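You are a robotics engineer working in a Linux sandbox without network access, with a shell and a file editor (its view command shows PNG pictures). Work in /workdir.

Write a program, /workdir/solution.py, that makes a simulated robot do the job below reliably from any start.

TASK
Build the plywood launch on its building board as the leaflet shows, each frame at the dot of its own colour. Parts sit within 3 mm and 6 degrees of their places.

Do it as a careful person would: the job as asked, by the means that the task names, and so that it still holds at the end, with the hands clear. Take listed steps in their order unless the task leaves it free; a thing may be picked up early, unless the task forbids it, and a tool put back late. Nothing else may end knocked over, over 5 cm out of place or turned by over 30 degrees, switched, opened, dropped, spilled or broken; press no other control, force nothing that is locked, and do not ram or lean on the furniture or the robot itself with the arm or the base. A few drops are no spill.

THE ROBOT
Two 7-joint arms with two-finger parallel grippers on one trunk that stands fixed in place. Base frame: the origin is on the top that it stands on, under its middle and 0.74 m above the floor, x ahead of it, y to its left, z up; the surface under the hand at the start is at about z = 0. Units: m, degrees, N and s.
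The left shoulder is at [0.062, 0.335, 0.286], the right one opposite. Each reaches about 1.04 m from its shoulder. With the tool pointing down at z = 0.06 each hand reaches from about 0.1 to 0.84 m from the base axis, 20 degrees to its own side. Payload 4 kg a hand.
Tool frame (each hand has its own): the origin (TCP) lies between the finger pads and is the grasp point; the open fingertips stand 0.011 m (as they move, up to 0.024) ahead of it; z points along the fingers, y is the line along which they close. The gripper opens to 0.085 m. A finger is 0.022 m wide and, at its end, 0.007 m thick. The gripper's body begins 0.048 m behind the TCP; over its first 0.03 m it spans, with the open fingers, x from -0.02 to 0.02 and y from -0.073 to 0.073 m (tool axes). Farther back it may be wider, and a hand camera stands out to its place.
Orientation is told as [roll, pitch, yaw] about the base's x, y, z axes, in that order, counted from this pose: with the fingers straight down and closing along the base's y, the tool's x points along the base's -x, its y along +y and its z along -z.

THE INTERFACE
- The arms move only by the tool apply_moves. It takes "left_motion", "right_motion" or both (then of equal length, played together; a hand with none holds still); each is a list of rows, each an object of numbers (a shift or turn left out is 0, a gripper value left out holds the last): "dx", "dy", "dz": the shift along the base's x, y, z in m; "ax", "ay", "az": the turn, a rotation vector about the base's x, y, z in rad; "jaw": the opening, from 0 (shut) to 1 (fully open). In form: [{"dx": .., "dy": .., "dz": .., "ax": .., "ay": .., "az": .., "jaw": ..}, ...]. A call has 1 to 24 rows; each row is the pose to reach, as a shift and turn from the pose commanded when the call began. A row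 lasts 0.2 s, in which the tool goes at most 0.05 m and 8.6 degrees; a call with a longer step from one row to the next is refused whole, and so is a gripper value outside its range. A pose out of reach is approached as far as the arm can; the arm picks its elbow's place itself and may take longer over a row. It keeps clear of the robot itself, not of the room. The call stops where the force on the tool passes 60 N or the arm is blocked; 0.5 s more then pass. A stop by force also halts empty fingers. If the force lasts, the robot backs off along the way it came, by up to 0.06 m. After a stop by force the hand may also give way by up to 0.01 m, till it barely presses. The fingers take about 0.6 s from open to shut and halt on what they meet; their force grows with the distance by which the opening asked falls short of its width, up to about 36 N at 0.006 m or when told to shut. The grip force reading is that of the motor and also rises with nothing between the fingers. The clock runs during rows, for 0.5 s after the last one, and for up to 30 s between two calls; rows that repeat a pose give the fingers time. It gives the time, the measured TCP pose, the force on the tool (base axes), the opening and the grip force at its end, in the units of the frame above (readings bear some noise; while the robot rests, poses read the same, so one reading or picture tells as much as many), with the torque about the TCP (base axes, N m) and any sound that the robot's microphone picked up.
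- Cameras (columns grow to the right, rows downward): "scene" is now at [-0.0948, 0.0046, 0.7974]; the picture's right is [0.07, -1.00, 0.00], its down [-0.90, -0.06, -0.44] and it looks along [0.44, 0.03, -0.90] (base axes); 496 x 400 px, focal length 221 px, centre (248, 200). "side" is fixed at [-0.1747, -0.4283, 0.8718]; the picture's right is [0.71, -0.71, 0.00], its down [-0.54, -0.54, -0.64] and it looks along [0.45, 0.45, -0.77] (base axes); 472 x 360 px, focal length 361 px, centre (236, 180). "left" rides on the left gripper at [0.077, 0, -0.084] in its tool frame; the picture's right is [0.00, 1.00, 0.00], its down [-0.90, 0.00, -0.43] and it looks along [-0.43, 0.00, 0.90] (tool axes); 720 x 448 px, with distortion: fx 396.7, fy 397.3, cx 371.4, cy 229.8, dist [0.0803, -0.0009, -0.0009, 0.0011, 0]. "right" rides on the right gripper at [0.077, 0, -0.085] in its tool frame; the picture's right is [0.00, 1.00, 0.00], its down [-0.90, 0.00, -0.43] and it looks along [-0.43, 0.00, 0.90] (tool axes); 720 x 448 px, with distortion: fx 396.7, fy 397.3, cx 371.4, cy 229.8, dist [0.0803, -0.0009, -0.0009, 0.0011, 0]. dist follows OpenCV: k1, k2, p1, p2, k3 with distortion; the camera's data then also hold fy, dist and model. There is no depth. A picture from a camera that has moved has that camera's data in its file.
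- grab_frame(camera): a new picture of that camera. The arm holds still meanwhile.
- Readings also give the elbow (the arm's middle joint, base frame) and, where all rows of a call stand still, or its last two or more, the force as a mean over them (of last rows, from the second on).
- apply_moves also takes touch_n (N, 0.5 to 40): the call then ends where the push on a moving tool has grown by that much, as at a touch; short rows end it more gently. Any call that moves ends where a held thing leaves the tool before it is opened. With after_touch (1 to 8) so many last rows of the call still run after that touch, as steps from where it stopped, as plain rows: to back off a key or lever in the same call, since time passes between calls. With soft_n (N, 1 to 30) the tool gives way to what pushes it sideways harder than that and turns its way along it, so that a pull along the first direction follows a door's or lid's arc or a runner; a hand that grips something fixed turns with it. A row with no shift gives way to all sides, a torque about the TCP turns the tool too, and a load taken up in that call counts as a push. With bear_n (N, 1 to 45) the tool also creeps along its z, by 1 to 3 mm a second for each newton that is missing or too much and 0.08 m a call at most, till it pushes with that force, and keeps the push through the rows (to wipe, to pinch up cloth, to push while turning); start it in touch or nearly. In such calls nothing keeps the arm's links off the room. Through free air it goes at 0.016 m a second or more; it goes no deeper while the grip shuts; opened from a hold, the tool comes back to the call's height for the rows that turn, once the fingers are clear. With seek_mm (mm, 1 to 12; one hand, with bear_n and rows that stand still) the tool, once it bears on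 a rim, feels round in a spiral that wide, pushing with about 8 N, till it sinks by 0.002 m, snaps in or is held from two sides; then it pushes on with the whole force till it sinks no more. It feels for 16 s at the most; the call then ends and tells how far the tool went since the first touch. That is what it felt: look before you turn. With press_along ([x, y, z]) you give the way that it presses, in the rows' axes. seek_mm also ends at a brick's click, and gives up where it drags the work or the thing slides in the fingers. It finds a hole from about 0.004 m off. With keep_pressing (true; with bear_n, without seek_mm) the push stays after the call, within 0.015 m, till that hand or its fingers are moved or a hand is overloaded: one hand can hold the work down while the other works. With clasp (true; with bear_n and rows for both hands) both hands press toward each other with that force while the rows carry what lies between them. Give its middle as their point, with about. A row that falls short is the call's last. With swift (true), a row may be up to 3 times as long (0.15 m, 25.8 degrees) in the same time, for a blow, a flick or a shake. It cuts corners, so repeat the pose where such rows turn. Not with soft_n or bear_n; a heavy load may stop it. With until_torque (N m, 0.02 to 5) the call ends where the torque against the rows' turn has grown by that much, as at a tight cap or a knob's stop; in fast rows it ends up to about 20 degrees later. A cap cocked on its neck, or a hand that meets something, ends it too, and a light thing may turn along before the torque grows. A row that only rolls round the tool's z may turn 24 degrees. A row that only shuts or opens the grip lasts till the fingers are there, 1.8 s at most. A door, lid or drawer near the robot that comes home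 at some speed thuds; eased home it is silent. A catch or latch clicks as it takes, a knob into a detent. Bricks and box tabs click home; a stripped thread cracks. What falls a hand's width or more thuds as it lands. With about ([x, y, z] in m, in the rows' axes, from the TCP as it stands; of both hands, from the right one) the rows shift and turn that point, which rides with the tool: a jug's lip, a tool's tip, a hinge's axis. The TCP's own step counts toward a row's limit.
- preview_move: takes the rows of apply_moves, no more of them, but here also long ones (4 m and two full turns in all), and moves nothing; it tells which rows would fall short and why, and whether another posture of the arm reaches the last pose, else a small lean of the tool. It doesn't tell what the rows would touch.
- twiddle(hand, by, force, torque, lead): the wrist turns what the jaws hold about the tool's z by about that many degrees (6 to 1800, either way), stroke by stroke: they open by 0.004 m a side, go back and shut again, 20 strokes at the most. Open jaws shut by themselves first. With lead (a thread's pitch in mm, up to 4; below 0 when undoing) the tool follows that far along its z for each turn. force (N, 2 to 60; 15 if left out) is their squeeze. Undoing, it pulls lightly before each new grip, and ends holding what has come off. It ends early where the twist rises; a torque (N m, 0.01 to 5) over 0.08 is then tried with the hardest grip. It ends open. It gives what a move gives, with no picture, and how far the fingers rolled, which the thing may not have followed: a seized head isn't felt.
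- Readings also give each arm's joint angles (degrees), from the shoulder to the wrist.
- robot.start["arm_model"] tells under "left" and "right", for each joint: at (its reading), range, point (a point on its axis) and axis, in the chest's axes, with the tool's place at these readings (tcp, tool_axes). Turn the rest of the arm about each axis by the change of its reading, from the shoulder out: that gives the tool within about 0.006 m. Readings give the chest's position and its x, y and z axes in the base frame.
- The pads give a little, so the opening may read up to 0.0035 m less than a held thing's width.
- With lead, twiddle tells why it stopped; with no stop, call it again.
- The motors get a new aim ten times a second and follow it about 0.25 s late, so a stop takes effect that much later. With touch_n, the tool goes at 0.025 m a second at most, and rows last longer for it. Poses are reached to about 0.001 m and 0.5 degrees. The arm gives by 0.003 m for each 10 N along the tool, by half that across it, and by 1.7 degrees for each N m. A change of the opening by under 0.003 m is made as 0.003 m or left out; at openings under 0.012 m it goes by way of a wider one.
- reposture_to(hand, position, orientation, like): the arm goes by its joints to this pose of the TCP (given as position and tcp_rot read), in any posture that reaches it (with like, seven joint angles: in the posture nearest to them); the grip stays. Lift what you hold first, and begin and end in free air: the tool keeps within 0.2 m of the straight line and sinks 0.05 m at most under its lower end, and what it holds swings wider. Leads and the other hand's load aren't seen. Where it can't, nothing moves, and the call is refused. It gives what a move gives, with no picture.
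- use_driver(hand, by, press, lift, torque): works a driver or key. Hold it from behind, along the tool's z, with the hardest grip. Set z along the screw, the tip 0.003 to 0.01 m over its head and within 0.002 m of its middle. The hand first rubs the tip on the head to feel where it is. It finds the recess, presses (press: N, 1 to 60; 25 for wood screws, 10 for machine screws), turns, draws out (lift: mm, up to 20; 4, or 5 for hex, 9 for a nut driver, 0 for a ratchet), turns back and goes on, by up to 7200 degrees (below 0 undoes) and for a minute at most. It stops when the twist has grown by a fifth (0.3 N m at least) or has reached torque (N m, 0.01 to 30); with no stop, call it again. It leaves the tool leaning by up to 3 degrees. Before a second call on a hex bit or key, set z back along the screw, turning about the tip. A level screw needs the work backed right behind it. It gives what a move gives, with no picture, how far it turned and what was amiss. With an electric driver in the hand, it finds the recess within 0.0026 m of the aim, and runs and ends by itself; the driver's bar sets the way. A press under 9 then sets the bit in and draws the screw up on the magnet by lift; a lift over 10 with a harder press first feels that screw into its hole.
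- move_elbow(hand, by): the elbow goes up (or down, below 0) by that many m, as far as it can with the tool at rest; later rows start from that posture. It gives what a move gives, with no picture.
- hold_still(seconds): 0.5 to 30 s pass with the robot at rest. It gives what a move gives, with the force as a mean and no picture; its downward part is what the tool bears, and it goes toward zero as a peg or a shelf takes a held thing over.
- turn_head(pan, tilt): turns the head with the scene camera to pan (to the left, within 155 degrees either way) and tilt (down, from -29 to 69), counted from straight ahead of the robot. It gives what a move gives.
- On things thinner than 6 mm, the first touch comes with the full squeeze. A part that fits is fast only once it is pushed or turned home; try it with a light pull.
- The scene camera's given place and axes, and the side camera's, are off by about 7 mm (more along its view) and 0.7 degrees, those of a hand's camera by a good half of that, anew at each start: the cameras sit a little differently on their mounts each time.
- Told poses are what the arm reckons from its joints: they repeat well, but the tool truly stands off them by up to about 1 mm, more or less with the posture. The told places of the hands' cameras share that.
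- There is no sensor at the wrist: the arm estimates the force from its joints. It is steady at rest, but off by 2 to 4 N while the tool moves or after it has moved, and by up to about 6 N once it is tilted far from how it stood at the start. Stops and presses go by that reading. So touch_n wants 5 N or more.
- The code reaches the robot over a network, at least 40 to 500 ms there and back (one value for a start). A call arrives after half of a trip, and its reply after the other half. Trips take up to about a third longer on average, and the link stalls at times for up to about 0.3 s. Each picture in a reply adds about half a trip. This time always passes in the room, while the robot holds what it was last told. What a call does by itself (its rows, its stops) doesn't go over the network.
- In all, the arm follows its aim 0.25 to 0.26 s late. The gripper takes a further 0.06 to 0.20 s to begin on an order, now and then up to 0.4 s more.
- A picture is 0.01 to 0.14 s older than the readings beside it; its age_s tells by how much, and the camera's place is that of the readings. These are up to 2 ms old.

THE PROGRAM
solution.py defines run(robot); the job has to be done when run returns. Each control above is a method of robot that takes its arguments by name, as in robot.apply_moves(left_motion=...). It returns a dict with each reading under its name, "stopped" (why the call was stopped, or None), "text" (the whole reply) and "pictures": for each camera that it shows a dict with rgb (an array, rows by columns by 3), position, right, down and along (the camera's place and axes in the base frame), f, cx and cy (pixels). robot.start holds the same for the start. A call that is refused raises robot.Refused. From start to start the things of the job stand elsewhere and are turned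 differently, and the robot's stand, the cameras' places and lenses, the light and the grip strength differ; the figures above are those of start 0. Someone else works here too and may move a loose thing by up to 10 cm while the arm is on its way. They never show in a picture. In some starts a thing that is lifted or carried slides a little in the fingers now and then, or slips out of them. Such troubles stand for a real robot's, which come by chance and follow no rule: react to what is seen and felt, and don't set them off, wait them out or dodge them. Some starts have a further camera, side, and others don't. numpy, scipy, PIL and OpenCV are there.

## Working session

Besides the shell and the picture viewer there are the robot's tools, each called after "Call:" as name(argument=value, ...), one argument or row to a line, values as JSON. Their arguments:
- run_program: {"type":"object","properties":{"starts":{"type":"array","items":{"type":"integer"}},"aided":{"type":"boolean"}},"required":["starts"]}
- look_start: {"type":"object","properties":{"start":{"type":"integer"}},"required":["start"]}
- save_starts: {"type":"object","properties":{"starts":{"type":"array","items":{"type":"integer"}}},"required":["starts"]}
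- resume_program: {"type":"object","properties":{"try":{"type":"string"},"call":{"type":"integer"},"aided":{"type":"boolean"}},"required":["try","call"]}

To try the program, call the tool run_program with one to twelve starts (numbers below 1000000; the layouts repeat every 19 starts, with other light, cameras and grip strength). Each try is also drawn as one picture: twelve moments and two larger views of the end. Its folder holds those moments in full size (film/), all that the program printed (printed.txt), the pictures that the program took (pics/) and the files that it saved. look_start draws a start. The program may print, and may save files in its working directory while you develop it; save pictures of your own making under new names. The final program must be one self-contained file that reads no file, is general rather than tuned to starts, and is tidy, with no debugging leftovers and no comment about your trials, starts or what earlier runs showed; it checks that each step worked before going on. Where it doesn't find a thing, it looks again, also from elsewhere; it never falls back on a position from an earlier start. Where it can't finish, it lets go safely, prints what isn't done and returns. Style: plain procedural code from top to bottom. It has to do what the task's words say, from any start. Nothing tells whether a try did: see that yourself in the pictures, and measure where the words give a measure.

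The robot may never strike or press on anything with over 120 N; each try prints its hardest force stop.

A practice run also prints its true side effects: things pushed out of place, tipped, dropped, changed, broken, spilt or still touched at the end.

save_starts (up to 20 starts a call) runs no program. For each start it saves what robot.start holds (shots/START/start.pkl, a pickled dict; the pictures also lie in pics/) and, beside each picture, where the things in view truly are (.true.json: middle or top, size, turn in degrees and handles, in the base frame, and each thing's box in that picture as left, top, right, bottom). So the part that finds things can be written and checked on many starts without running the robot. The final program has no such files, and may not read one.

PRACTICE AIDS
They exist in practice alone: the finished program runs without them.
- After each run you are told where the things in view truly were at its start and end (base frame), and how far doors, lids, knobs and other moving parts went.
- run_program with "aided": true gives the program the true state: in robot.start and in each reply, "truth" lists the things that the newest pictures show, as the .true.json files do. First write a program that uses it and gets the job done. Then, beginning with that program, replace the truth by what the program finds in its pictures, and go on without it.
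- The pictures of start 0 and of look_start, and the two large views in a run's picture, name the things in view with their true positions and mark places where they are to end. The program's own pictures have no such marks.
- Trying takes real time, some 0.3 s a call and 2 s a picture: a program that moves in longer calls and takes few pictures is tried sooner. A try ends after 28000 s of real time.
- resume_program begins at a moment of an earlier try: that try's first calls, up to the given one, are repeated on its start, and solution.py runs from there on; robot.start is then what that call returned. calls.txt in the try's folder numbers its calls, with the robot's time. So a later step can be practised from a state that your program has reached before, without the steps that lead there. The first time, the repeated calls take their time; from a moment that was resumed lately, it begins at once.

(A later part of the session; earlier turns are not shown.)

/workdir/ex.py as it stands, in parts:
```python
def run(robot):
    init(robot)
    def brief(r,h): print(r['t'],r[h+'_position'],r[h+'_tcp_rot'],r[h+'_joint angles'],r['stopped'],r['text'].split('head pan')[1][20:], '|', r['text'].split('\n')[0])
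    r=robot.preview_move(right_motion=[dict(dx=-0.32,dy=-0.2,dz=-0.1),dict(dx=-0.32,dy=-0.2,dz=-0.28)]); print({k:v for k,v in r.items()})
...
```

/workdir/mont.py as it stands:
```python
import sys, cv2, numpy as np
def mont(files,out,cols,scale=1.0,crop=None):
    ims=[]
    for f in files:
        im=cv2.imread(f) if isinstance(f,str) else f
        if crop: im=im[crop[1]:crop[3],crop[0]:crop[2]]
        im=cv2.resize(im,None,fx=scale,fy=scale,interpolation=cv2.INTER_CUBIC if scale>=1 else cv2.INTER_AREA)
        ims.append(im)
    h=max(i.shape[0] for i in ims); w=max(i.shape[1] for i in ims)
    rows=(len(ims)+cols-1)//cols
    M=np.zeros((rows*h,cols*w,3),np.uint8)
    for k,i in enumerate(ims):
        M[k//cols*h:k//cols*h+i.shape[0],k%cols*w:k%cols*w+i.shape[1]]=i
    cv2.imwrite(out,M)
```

View /workdir/view/a.png

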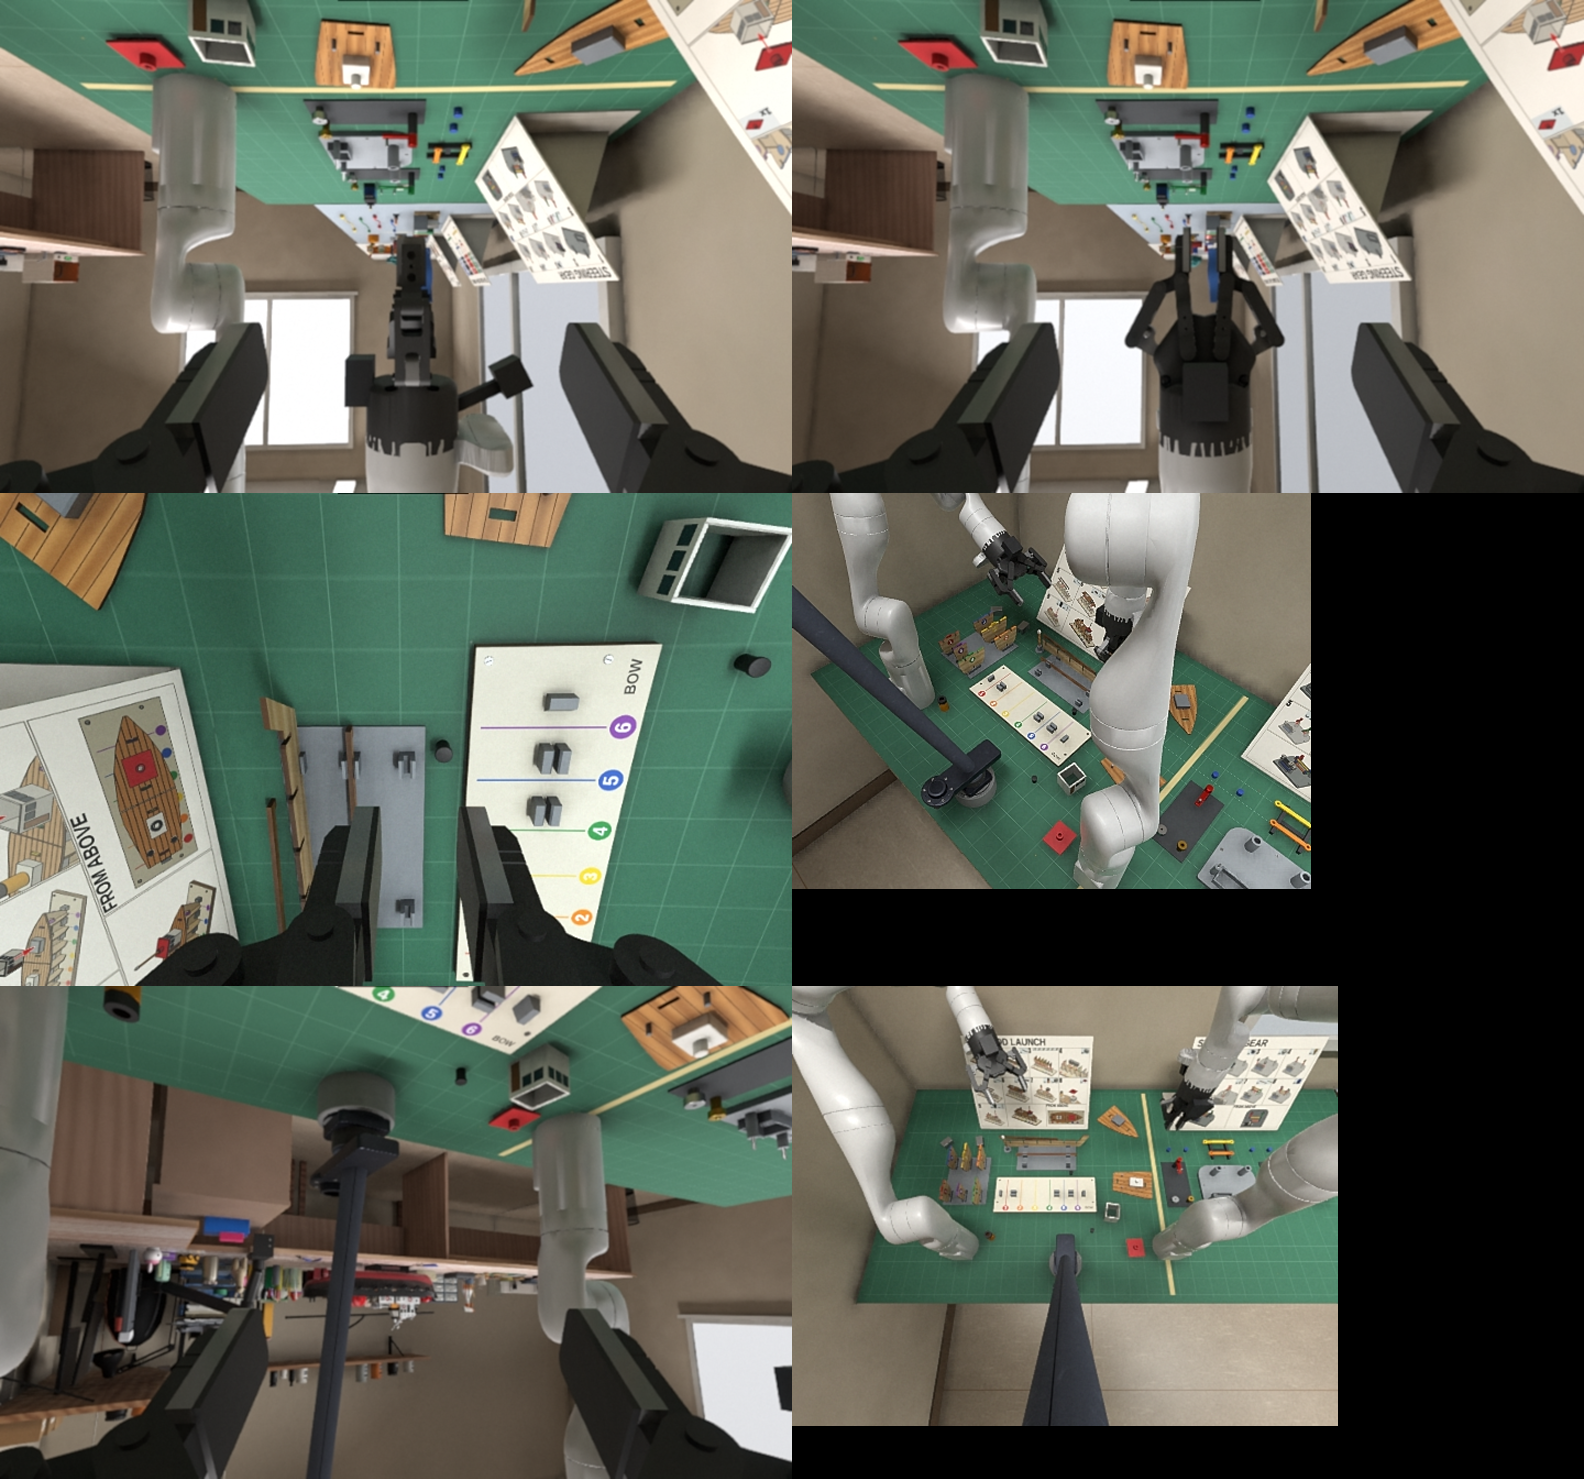

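View /workdir/runs/005_start0/film.png

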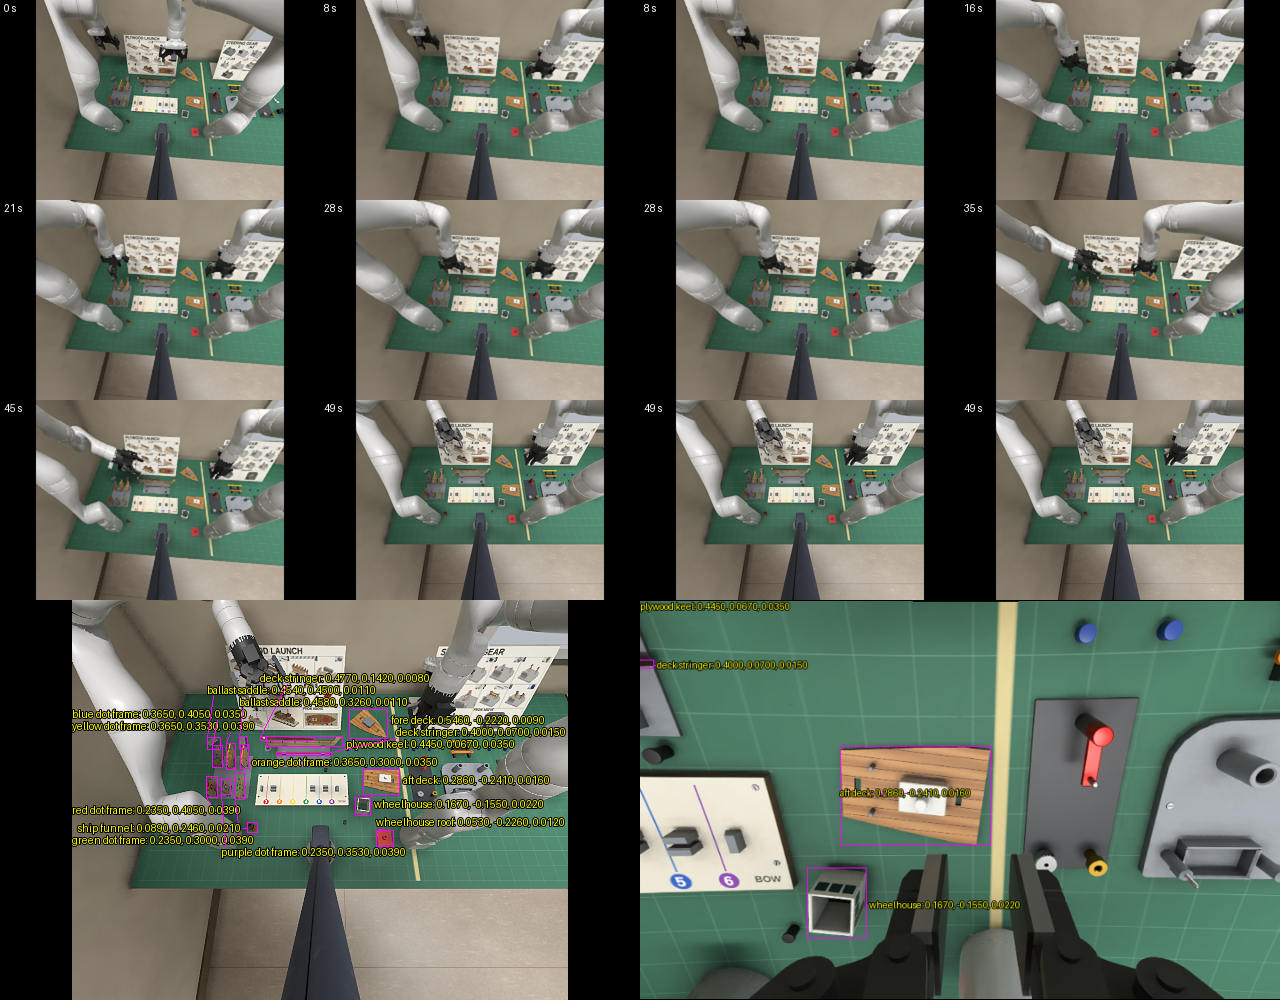

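```bash
cd /workdir
cat > p1_camera.py <<'E'
import cv2
import numpy as np
from scipy.spatial.transform import Rotation

MM = 0.001
UP = np.array([0.0, 0.0, 1.0])


# ---------------------------------------------------------------- poses (4 x 4 matrices)

def pose(position=(0, 0, 0), rotation=None):
    T = np.eye(4)
    T[:3, 3] = position
    if rotation is not None:
        T[:3, :3] = rotation
    return T


def shift(x=0.0, y=0.0, z=0.0):
    return pose((x, y, z))


def turn(axis, degrees):
    return pose(rotation=Rotation.from_euler(axis, degrees, degrees=True).as_matrix())


def nudge(six):
    """The pose of a shift (m) and a rotation vector (rad)."""
    return pose(six[:3], Rotation.from_rotvec(six[3:]).as_matrix())


def six_of(T):
    return np.r_[T[:3, 3], Rotation.from_matrix(T[:3, :3]).as_rotvec()]


def inv(T):
    return pose(-T[:3, :3].T @ T[:3, 3], T[:3, :3].T)


def carry(T, points):
    return np.asarray(points, float) @ T[:3, :3].T + T[:3, 3]


def unit(v):
    return v / (np.linalg.norm(v, axis=-1, keepdims=True) + 1e-12)


def heading(T):
    return np.degrees(np.arctan2(T[1, 0], T[0, 0]))


def difference(A, B):
    """Distance (m) and angle (degrees) between two poses."""
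    six = six_of(inv(A) @ B)
    return np.linalg.norm(six[:3]), np.degrees(np.linalg.norm(six[3:]))


# ---------------------------------------------------------------- cameras

def project(view, points):
    """Pixels of points in the base frame; what is behind or far beside the camera lands far outside."""
    c = carry(inv(view["pose"]), points)
    z = np.maximum(c[..., 2], 1e-4)
    x, y = np.clip(c[..., 0] / z, -2, 2), np.clip(c[..., 1] / z, -2, 2)
    k1, k2, p1, p2, k3 = view["dist"]
    r2 = np.minimum(x * x + y * y, 2.5)
    radial = 1 + r2 * (k1 + r2 * (k2 + r2 * k3))
    u = x * radial + 2 * p1 * x * y + p2 * (r2 + 2 * x * x)
    v = y * radial + p1 * (r2 + 2 * y * y) + 2 * p2 * x * y
    pixels = np.stack([u * view["K"][0, 0] + view["K"][0, 2], v * view["K"][1, 1] + view["K"][1, 2]], -1)
    pixels[c[..., 2] < 0.01] = -9999
    return pixels


def rays(view, pixels):
    flat = cv2.undistortPoints(np.asarray(pixels, float).reshape(-1, 1, 2), view["K"], view["dist"]).reshape(-1, 2)
    return np.c_[flat, np.ones(len(flat))] @ view["pose"][:3, :3].T


def at_height(view, pixels, z):
    d, eye = rays(view, pixels), view["pose"][:3, 3]
    return eye + d * ((z - eye[2]) / np.minimum(d[:, 2], -1e-6))[:, None]


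def sample(image, pixels):
    shape = pixels.shape[:-1]
    grid = pixels.reshape(-1, shape[-1], 2).astype(np.float32)
    out = [cv2.remap(image, grid[i:i + 30000], None, cv2.INTER_LINEAR, borderMode=cv2.BORDER_REPLICATE)
           for i in range(0, len(grid), 30000)]
    return np.concatenate(out).reshape(shape + image.shape[2:])


def in_picture(view, pixels, margin=0):
    h, w = view["rgb"].shape[:2]
    return ((pixels[..., 0] >= margin) & (pixels[..., 0] <= w - 1 - margin)
            & (pixels[..., 1] >= margin + 2) & (pixels[..., 1] <= h - 1 - margin))
E
cat > dev.py <<'E'
import json,glob,os
from p1_camera import *
from mont import mont
MOUNT=pose((0.077,0,-0.0845),np.array([[0,1,0],[-0.90183,0,-0.43209],[-0.43209,0,0.90183]]).T)
def load(f,err=None):
    c=json.load(open(f[:-4]+'.json')); rgb=cv2.imread(f)[...,::-1].copy()
    R=np.array([c['right'],c['down'],c['along']]).T; u,s,v=np.linalg.svd(R); R=u@v
    V=dict(rgb=rgb,told=pose(c['position'],R),K=np.array([[c['f'],0,c['cx']],[0,c.get('fy',c['f']),c['cy']],[0,0,1.]]),dist=np.array(c.get('dist',[0]*5),float),name=f)
    V['pose']=V['told']@(nudge(np.array(err)) if err is not None else np.eye(4)); V['tool']=V['told']@inv(MOUNT)
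    return V
def ortho(V,T,xr,yr,res=0.25,grid=10,label=True):
    """picture of plane z=0 of pose T; x to the right, y up; mm"""
    xs=np.arange(xr[0],xr[1],res)+res/2; ys=np.arange(yr[1],yr[0],-res)-res/2
    X,Y=np.meshgrid(xs,ys); P=carry(T,np.stack([X,Y,0*X],-1)*MM); px=project(V,P)
    im=cv2.remap(V['rgb'],px.astype(np.float32),None,cv2.INTER_CUBIC)[...,::-1].copy()
    if grid:
        ov=im.copy()
        for x in np.arange(np.ceil(xr[0]/grid)*grid,xr[1],grid):
            u=int(round((x-xr[0])/res)); cv2.line(ov,(u,0),(u,im.shape[0]),(255,255,0),1)
        for y in np.arange(np.ceil(yr[0]/grid)*grid,yr[1],grid):
            v=int(round((yr[1]-y)/res)); cv2.line(ov,(0,v),(im.shape[1],v),(255,255,0),1)
        im=cv2.addWeighted(im,.7,ov,.3,0)
        st=grid*max(1,int(np.ceil(36*res/grid)))
        for x in np.arange(np.ceil(xr[0]/st)*st,xr[1],st): cv2.putText(im,'%g'%x,(int((x-xr[0])/res)+1,12),0,.38,(0,255,255),1)
        for y in np.arange(np.ceil(yr[0]/st)*st,yr[1],st): cv2.putText(im,'%g'%y,(1,int((yr[1]-y)/res)-2),0,.38,(0,255,255),1)
    return im
E
python3 -c "
from dev import *
V=load('runs/004_start0/pics/013_right.png')
B=shift(0.235,0.195,0.012)@turn('z',-90)
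a=ortho(V,B,(-50,330),(-80,70),0.22)
cv2.imwrite('view/a.png',a)
"
```

```text
(no output)
```

View /workdir/view/a.png

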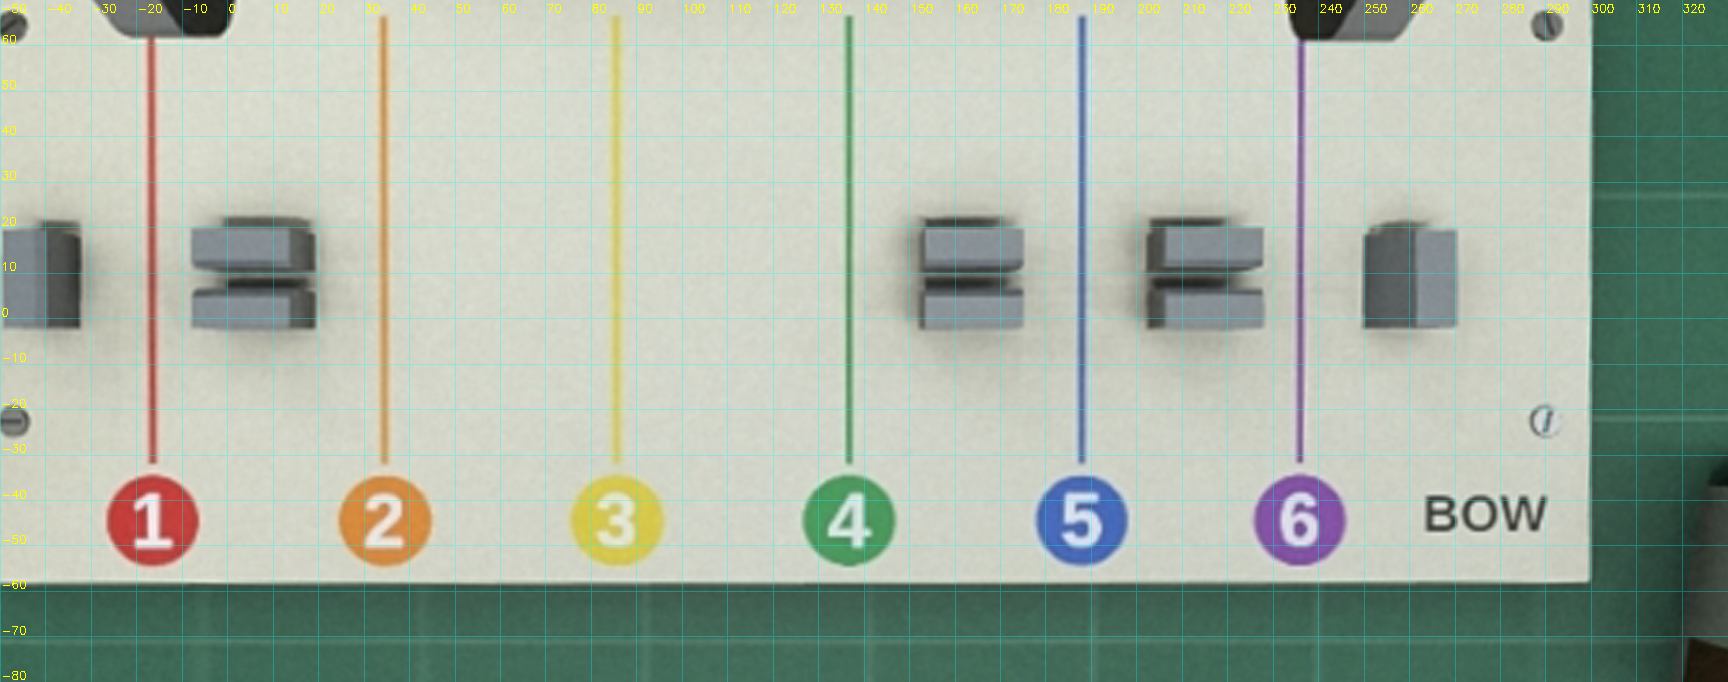

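```bash
cd /workdir; cat > ba.py <<'E'
from dev import *
from scipy.optimize import least_squares
B=shift(0.235,0.195,0.012)@turn('z',-90)
fs=['006','009','013','016','019','023','027','030','062','066']
Vs=[load(f'runs/004_start0/pics/{f}_right.png') for f in fs]
X0=np.array([[x,-44.5,0] for x in (-16.5,34.5,85.5,136.5,187.5,235.5)])*MM
X=carry(B,X0); err=np.zeros(6)
for it in range(3):
    obs=[]
    for i,V in enumerate(Vs):
        V['pose']=V['told']@nudge(err)
        for k in range(6):
            ring=X[k]+0.013*np.array([[1,0,0],[-1,0,0],[0,1,0],[0,-1,0]])
            if not in_picture(V,project(V,ring),2).all(): continue
            T=shift(*X[k]); R=22 if it==0 else 11.5
            im=ortho(V,T,(-R,R),(-R,R),0.1,0).astype(float)
            sat=(im.max(2)-im.min(2))/im.max(2); 
            col=np.median(im[sat>np.percentile(sat,92 if it==0 else 70)],0)
            if it==0:
                m=((sat>0.5)).astype(np.uint8); m=cv2.morphologyEx(m,cv2.MORPH_CLOSE,np.ones((25,25))); 
                cs,_=cv2.findContours(m,cv2.RETR_EXTERNAL,cv2.CHAIN_APPROX_NONE); m[:]=0; cv2.drawContours(m,cs,-1,1,-1)
                d=cv2.distanceTransform(np.pad(m,1),cv2.DIST_L2,5)[1:-1,1:-1]; v,u=np.unravel_index(d.argmax(),d.shape)
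                if not 80<d.max()<115: continue
                c=np.array([(u+.5)*.1-R,R-(v+.5)*.1])
            else:
                a=np.radians(np.arange(0,360,5)); r=np.arange(8.3,11.4,0.05)
                pts=np.stack([(np.outer(np.cos(a),r)+R)/.1-.5,(R-np.outer(np.sin(a),r))/.1-.5],-1)
                pr=sample(cv2.GaussianBlur(im.astype(np.float32),(0,0),2),pts); g=np.linalg.norm(np.diff(pr,axis=1),axis=2)
                rr=r[g.argmax(1)]+0.025; A=np.c_[np.cos(a),np.sin(a),np.ones(len(a))]
                s=least_squares(lambda s:A@s-rr,[0,0,10],loss='cauchy',f_scale=.1); c=s.x[:2]
                if np.median(abs(s.fun))>0.2: continue
                rad=s.x[2]
            obs.append((i,k,project(V,X[k][None]+np.r_[c,0]*MM)[0]))
    def res(x):
        out=[]
        for i,k,px in obs:
            V=dict(Vs[i]); V['pose']=V['told']@nudge(x[:6]); out.append(project(V,x[6:].reshape(6,3)[k][None])[0]-px)
        return np.r_[np.ravel(out),x[:3]/0.02,x[3:6]/0.03]
    s=least_squares(res,np.r_[err,X.ravel()],loss='soft_l1',f_scale=0.5,x_scale=1e-3); err=s.x[:6]; X=s.x[6:].reshape(6,3)
    print(len(obs),np.round(err*1e3,2),np.sqrt(np.mean(s.fun**2)))
print(np.round(X*1e3,2),rad); print(list(err))
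for i in range(len(Vs)):
    r=np.array([s.fun[2*j:2*j+2] for j,o in enumerate(obs) if o[0]==i])
    if len(r): print(fs[i],len(r),r.mean(0).round(2),r.std(0).round(2))
E
python3 ba.py
```

```text
38 [-2.98 -1.08  6.55  6.08  1.37 -0.42] 0.17612596563586053
44 [-3.02 -1.15  6.67  5.92  1.52 -0.06] 0.19597126330090464
44 [-3.01 -1.14  6.65  5.93  1.48 -0.09] 0.19703894094204932
[[188.09 205.83  11.62]
 [188.13 155.73  11.52]
 [188.17 105.69  11.48]
 [188.26  55.7   11.44]
 [188.33   5.59  11.42]
 [188.39 -41.41  11.5 ]] 9.76870980410347
[np.float64(-0.003006819402817601), np.float64(-0.001136006543298404), np.float64(0.0066495061952265705), np.float64(0.005928827046527514), np.float64(0.0014828903835677548), np.float64(-9.365751373931284e-05)]
006 6 [0.27 0.05] [0.04 0.06]
009 6 [0.26 0.09] [0.03 0.11]
013 6 [-0.17 -0.36] [0.05 0.08]
016 6 [-0.12  0.06] [0.08 0.06]
019 4 [0.13 0.23] [0.06 0.08]
023 3 [ 0.06 -0.02] [0.05 0.02]
027 4 [-0.32  0.07] [0.17 0.08]
030 3 [-0.04 -0.15] [0.05 0.04]
062 1 [ 0.37 -0.15] [0. 0.]
066 5 [-0.14 -0.03] [0.07 0.07]/workdir/ba.py:17: RuntimeWarning: invalid value encountered in divide
  sat=(im.max(2)-im.min(2))/im.max(2);
numpy/_core/fromnumeric.py:3860: RuntimeWarning: Mean of empty slice.
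  return _methods._mean(a, axis=axis, dtype=dtype,
numpy/_core/_methods.py:136: RuntimeWarning: invalid value encountered in divide
  ret = um.true_divide(
```

```bash
cd /workdir; cat >> dev.py <<'E'
E4R=np.array([-0.0030068,-0.001136,0.00665,0.0059288,0.0014829,-0.0000937])  # start 0 right camera
def R4(n): return load(f'runs/004_start0/pics/{n:03d}_right.png',E4R)
def vstack(ims):
    w=max(i.shape[1] for i in ims); return np.vstack([np.pad(i,((0,4),(0,w-i.shape[1]),(0,0))) for i in ims])
def hstack(ims):
    h=max(i.shape[0] for i in ims); return np.hstack([np.pad(i,((0,h-i.shape[0]),(0,4),(0,0))) for i in ims])
def bright(im,g=0.6): return (255*(im/255.)**g).astype(np.uint8)
B0=shift(0.24,0.2058,0)@turn('z',-89.93)
E
python3 -c "
from dev import *
a=ortho(R4(13),B0@shift(z=0.0116),(-50,320),(-75,75),0.22)
K=shift(0.443,0.2058,0)@turn('z',-90)@turn('x',90)
b=hstack([ortho(R4(37),K,(-30,130),(-5,72),0.2,5),ortho(R4(41),K,(130,305),(-5,72),0.2,5)])
cv2.imwrite('view/a.png',vstack([a,bright(b)]))
"
```

```text
(no output)
```

View /workdir/view/a.png

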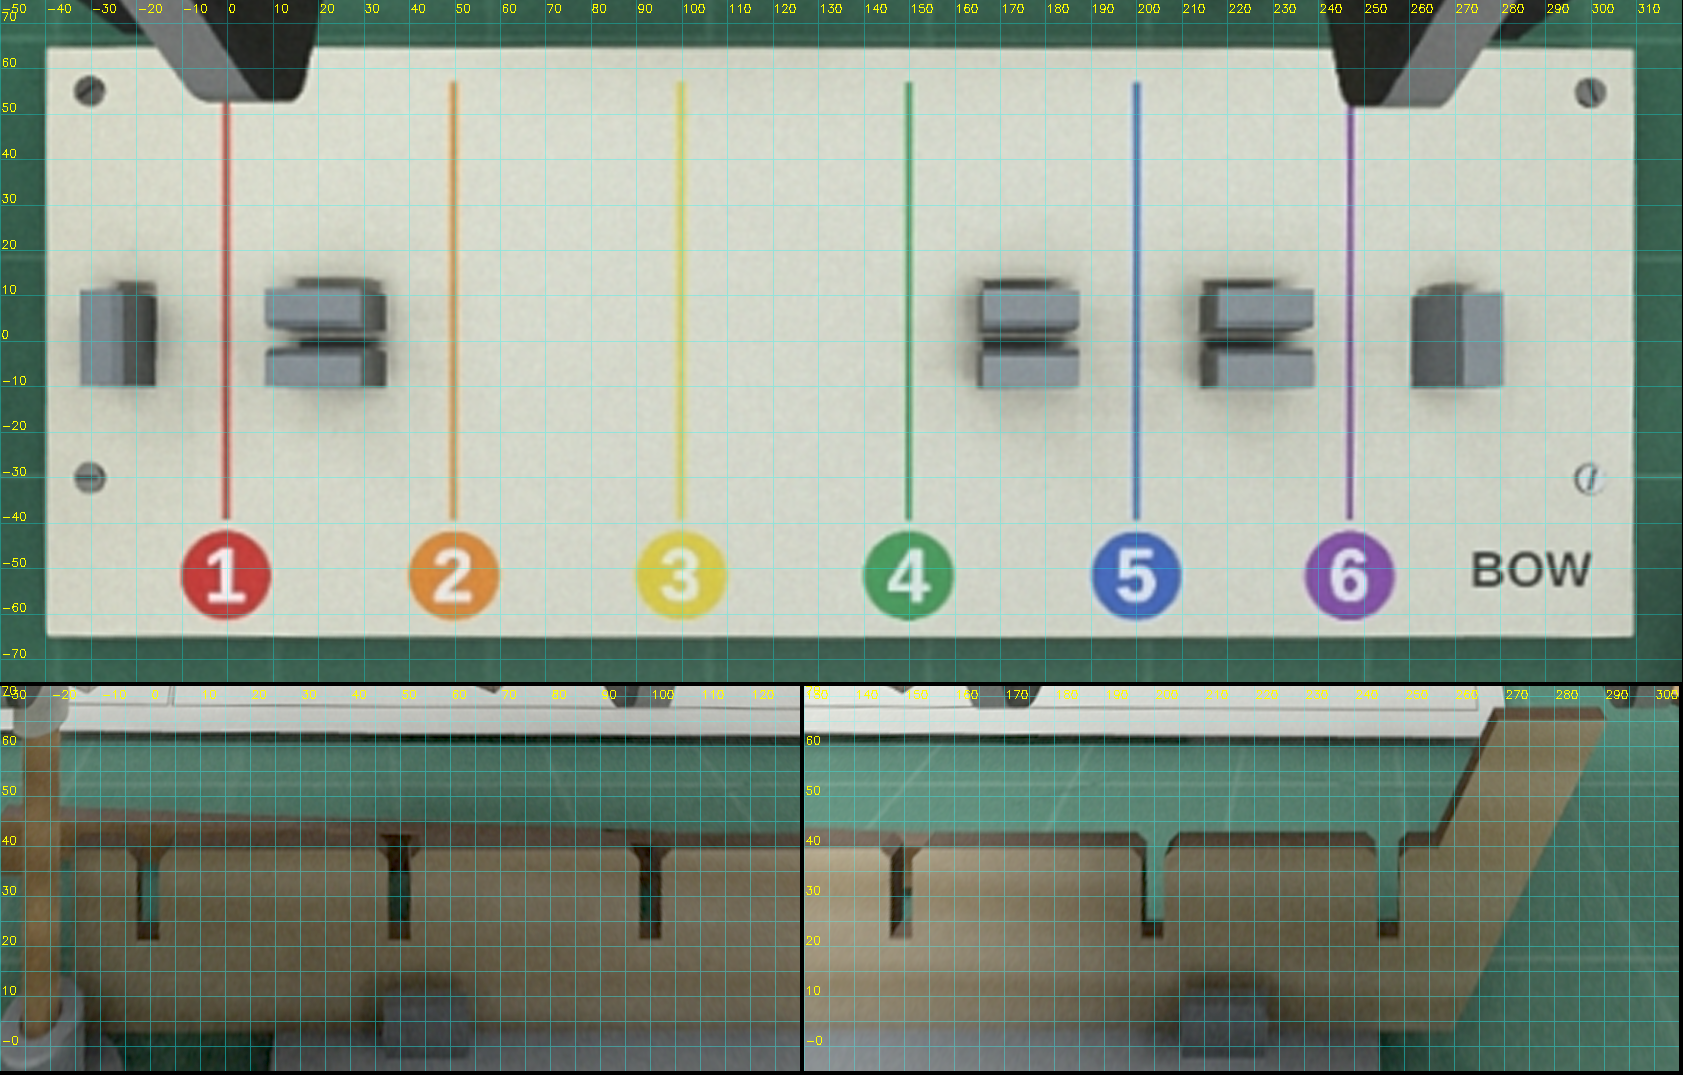

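```bash
cd /workdir; python3 -c "
from dev import *
A=shift(0.286,-0.241,0)@turn('z',-97)
a=hstack([ortho(R4(44),A@shift(z=0.004),(-75,75),(-56,56),0.18,5),ortho(R4(44),A@shift(z=0.018),(-30,35),(-25,25),0.15,5),ortho(R4(48),A@turn('x',90),(-30,35),(-5,40),0.15,5)])
F=shift(0.609,-0.2,0)@turn('z',-132)
b=hstack([ortho(R4(55),F@shift(z=0.004),(-90,90),(-56,56),0.2,5),ortho(R4(51),F@shift(z=0.004),(-30,90),(-56,56),0.2,5),ortho(R4(51),F@shift(z=0.018),(-45,15),(-25,25),0.2,5)])
W=shift(0.167,-0.155,0)@turn('z',-9)
Rf=shift(0.053,-0.226,0)@turn('z',-177)
c=hstack([ortho(R4(59),W@shift(z=0.044),(-30,30),(-30,30),0.14,5),ortho(R4(62),W@shift(x=0.025)@turn('z',90)@turn('x',90),(-30,30),(-5,50),0.14,5),ortho(R4(66),Rf@shift(z=0.010),(-33,33),(-30,30),0.14,5),ortho(R4(66),Rf@shift(z=0.024),(-15,15),(-15,15),0.14,5),ortho(R4(59),Rf@shift(z=0.024),(-15,15),(-15,15),0.14,5)])
cv2.imwrite('view/a.png',vstack([a,b,c]))
"
```

```text
(no output)
```

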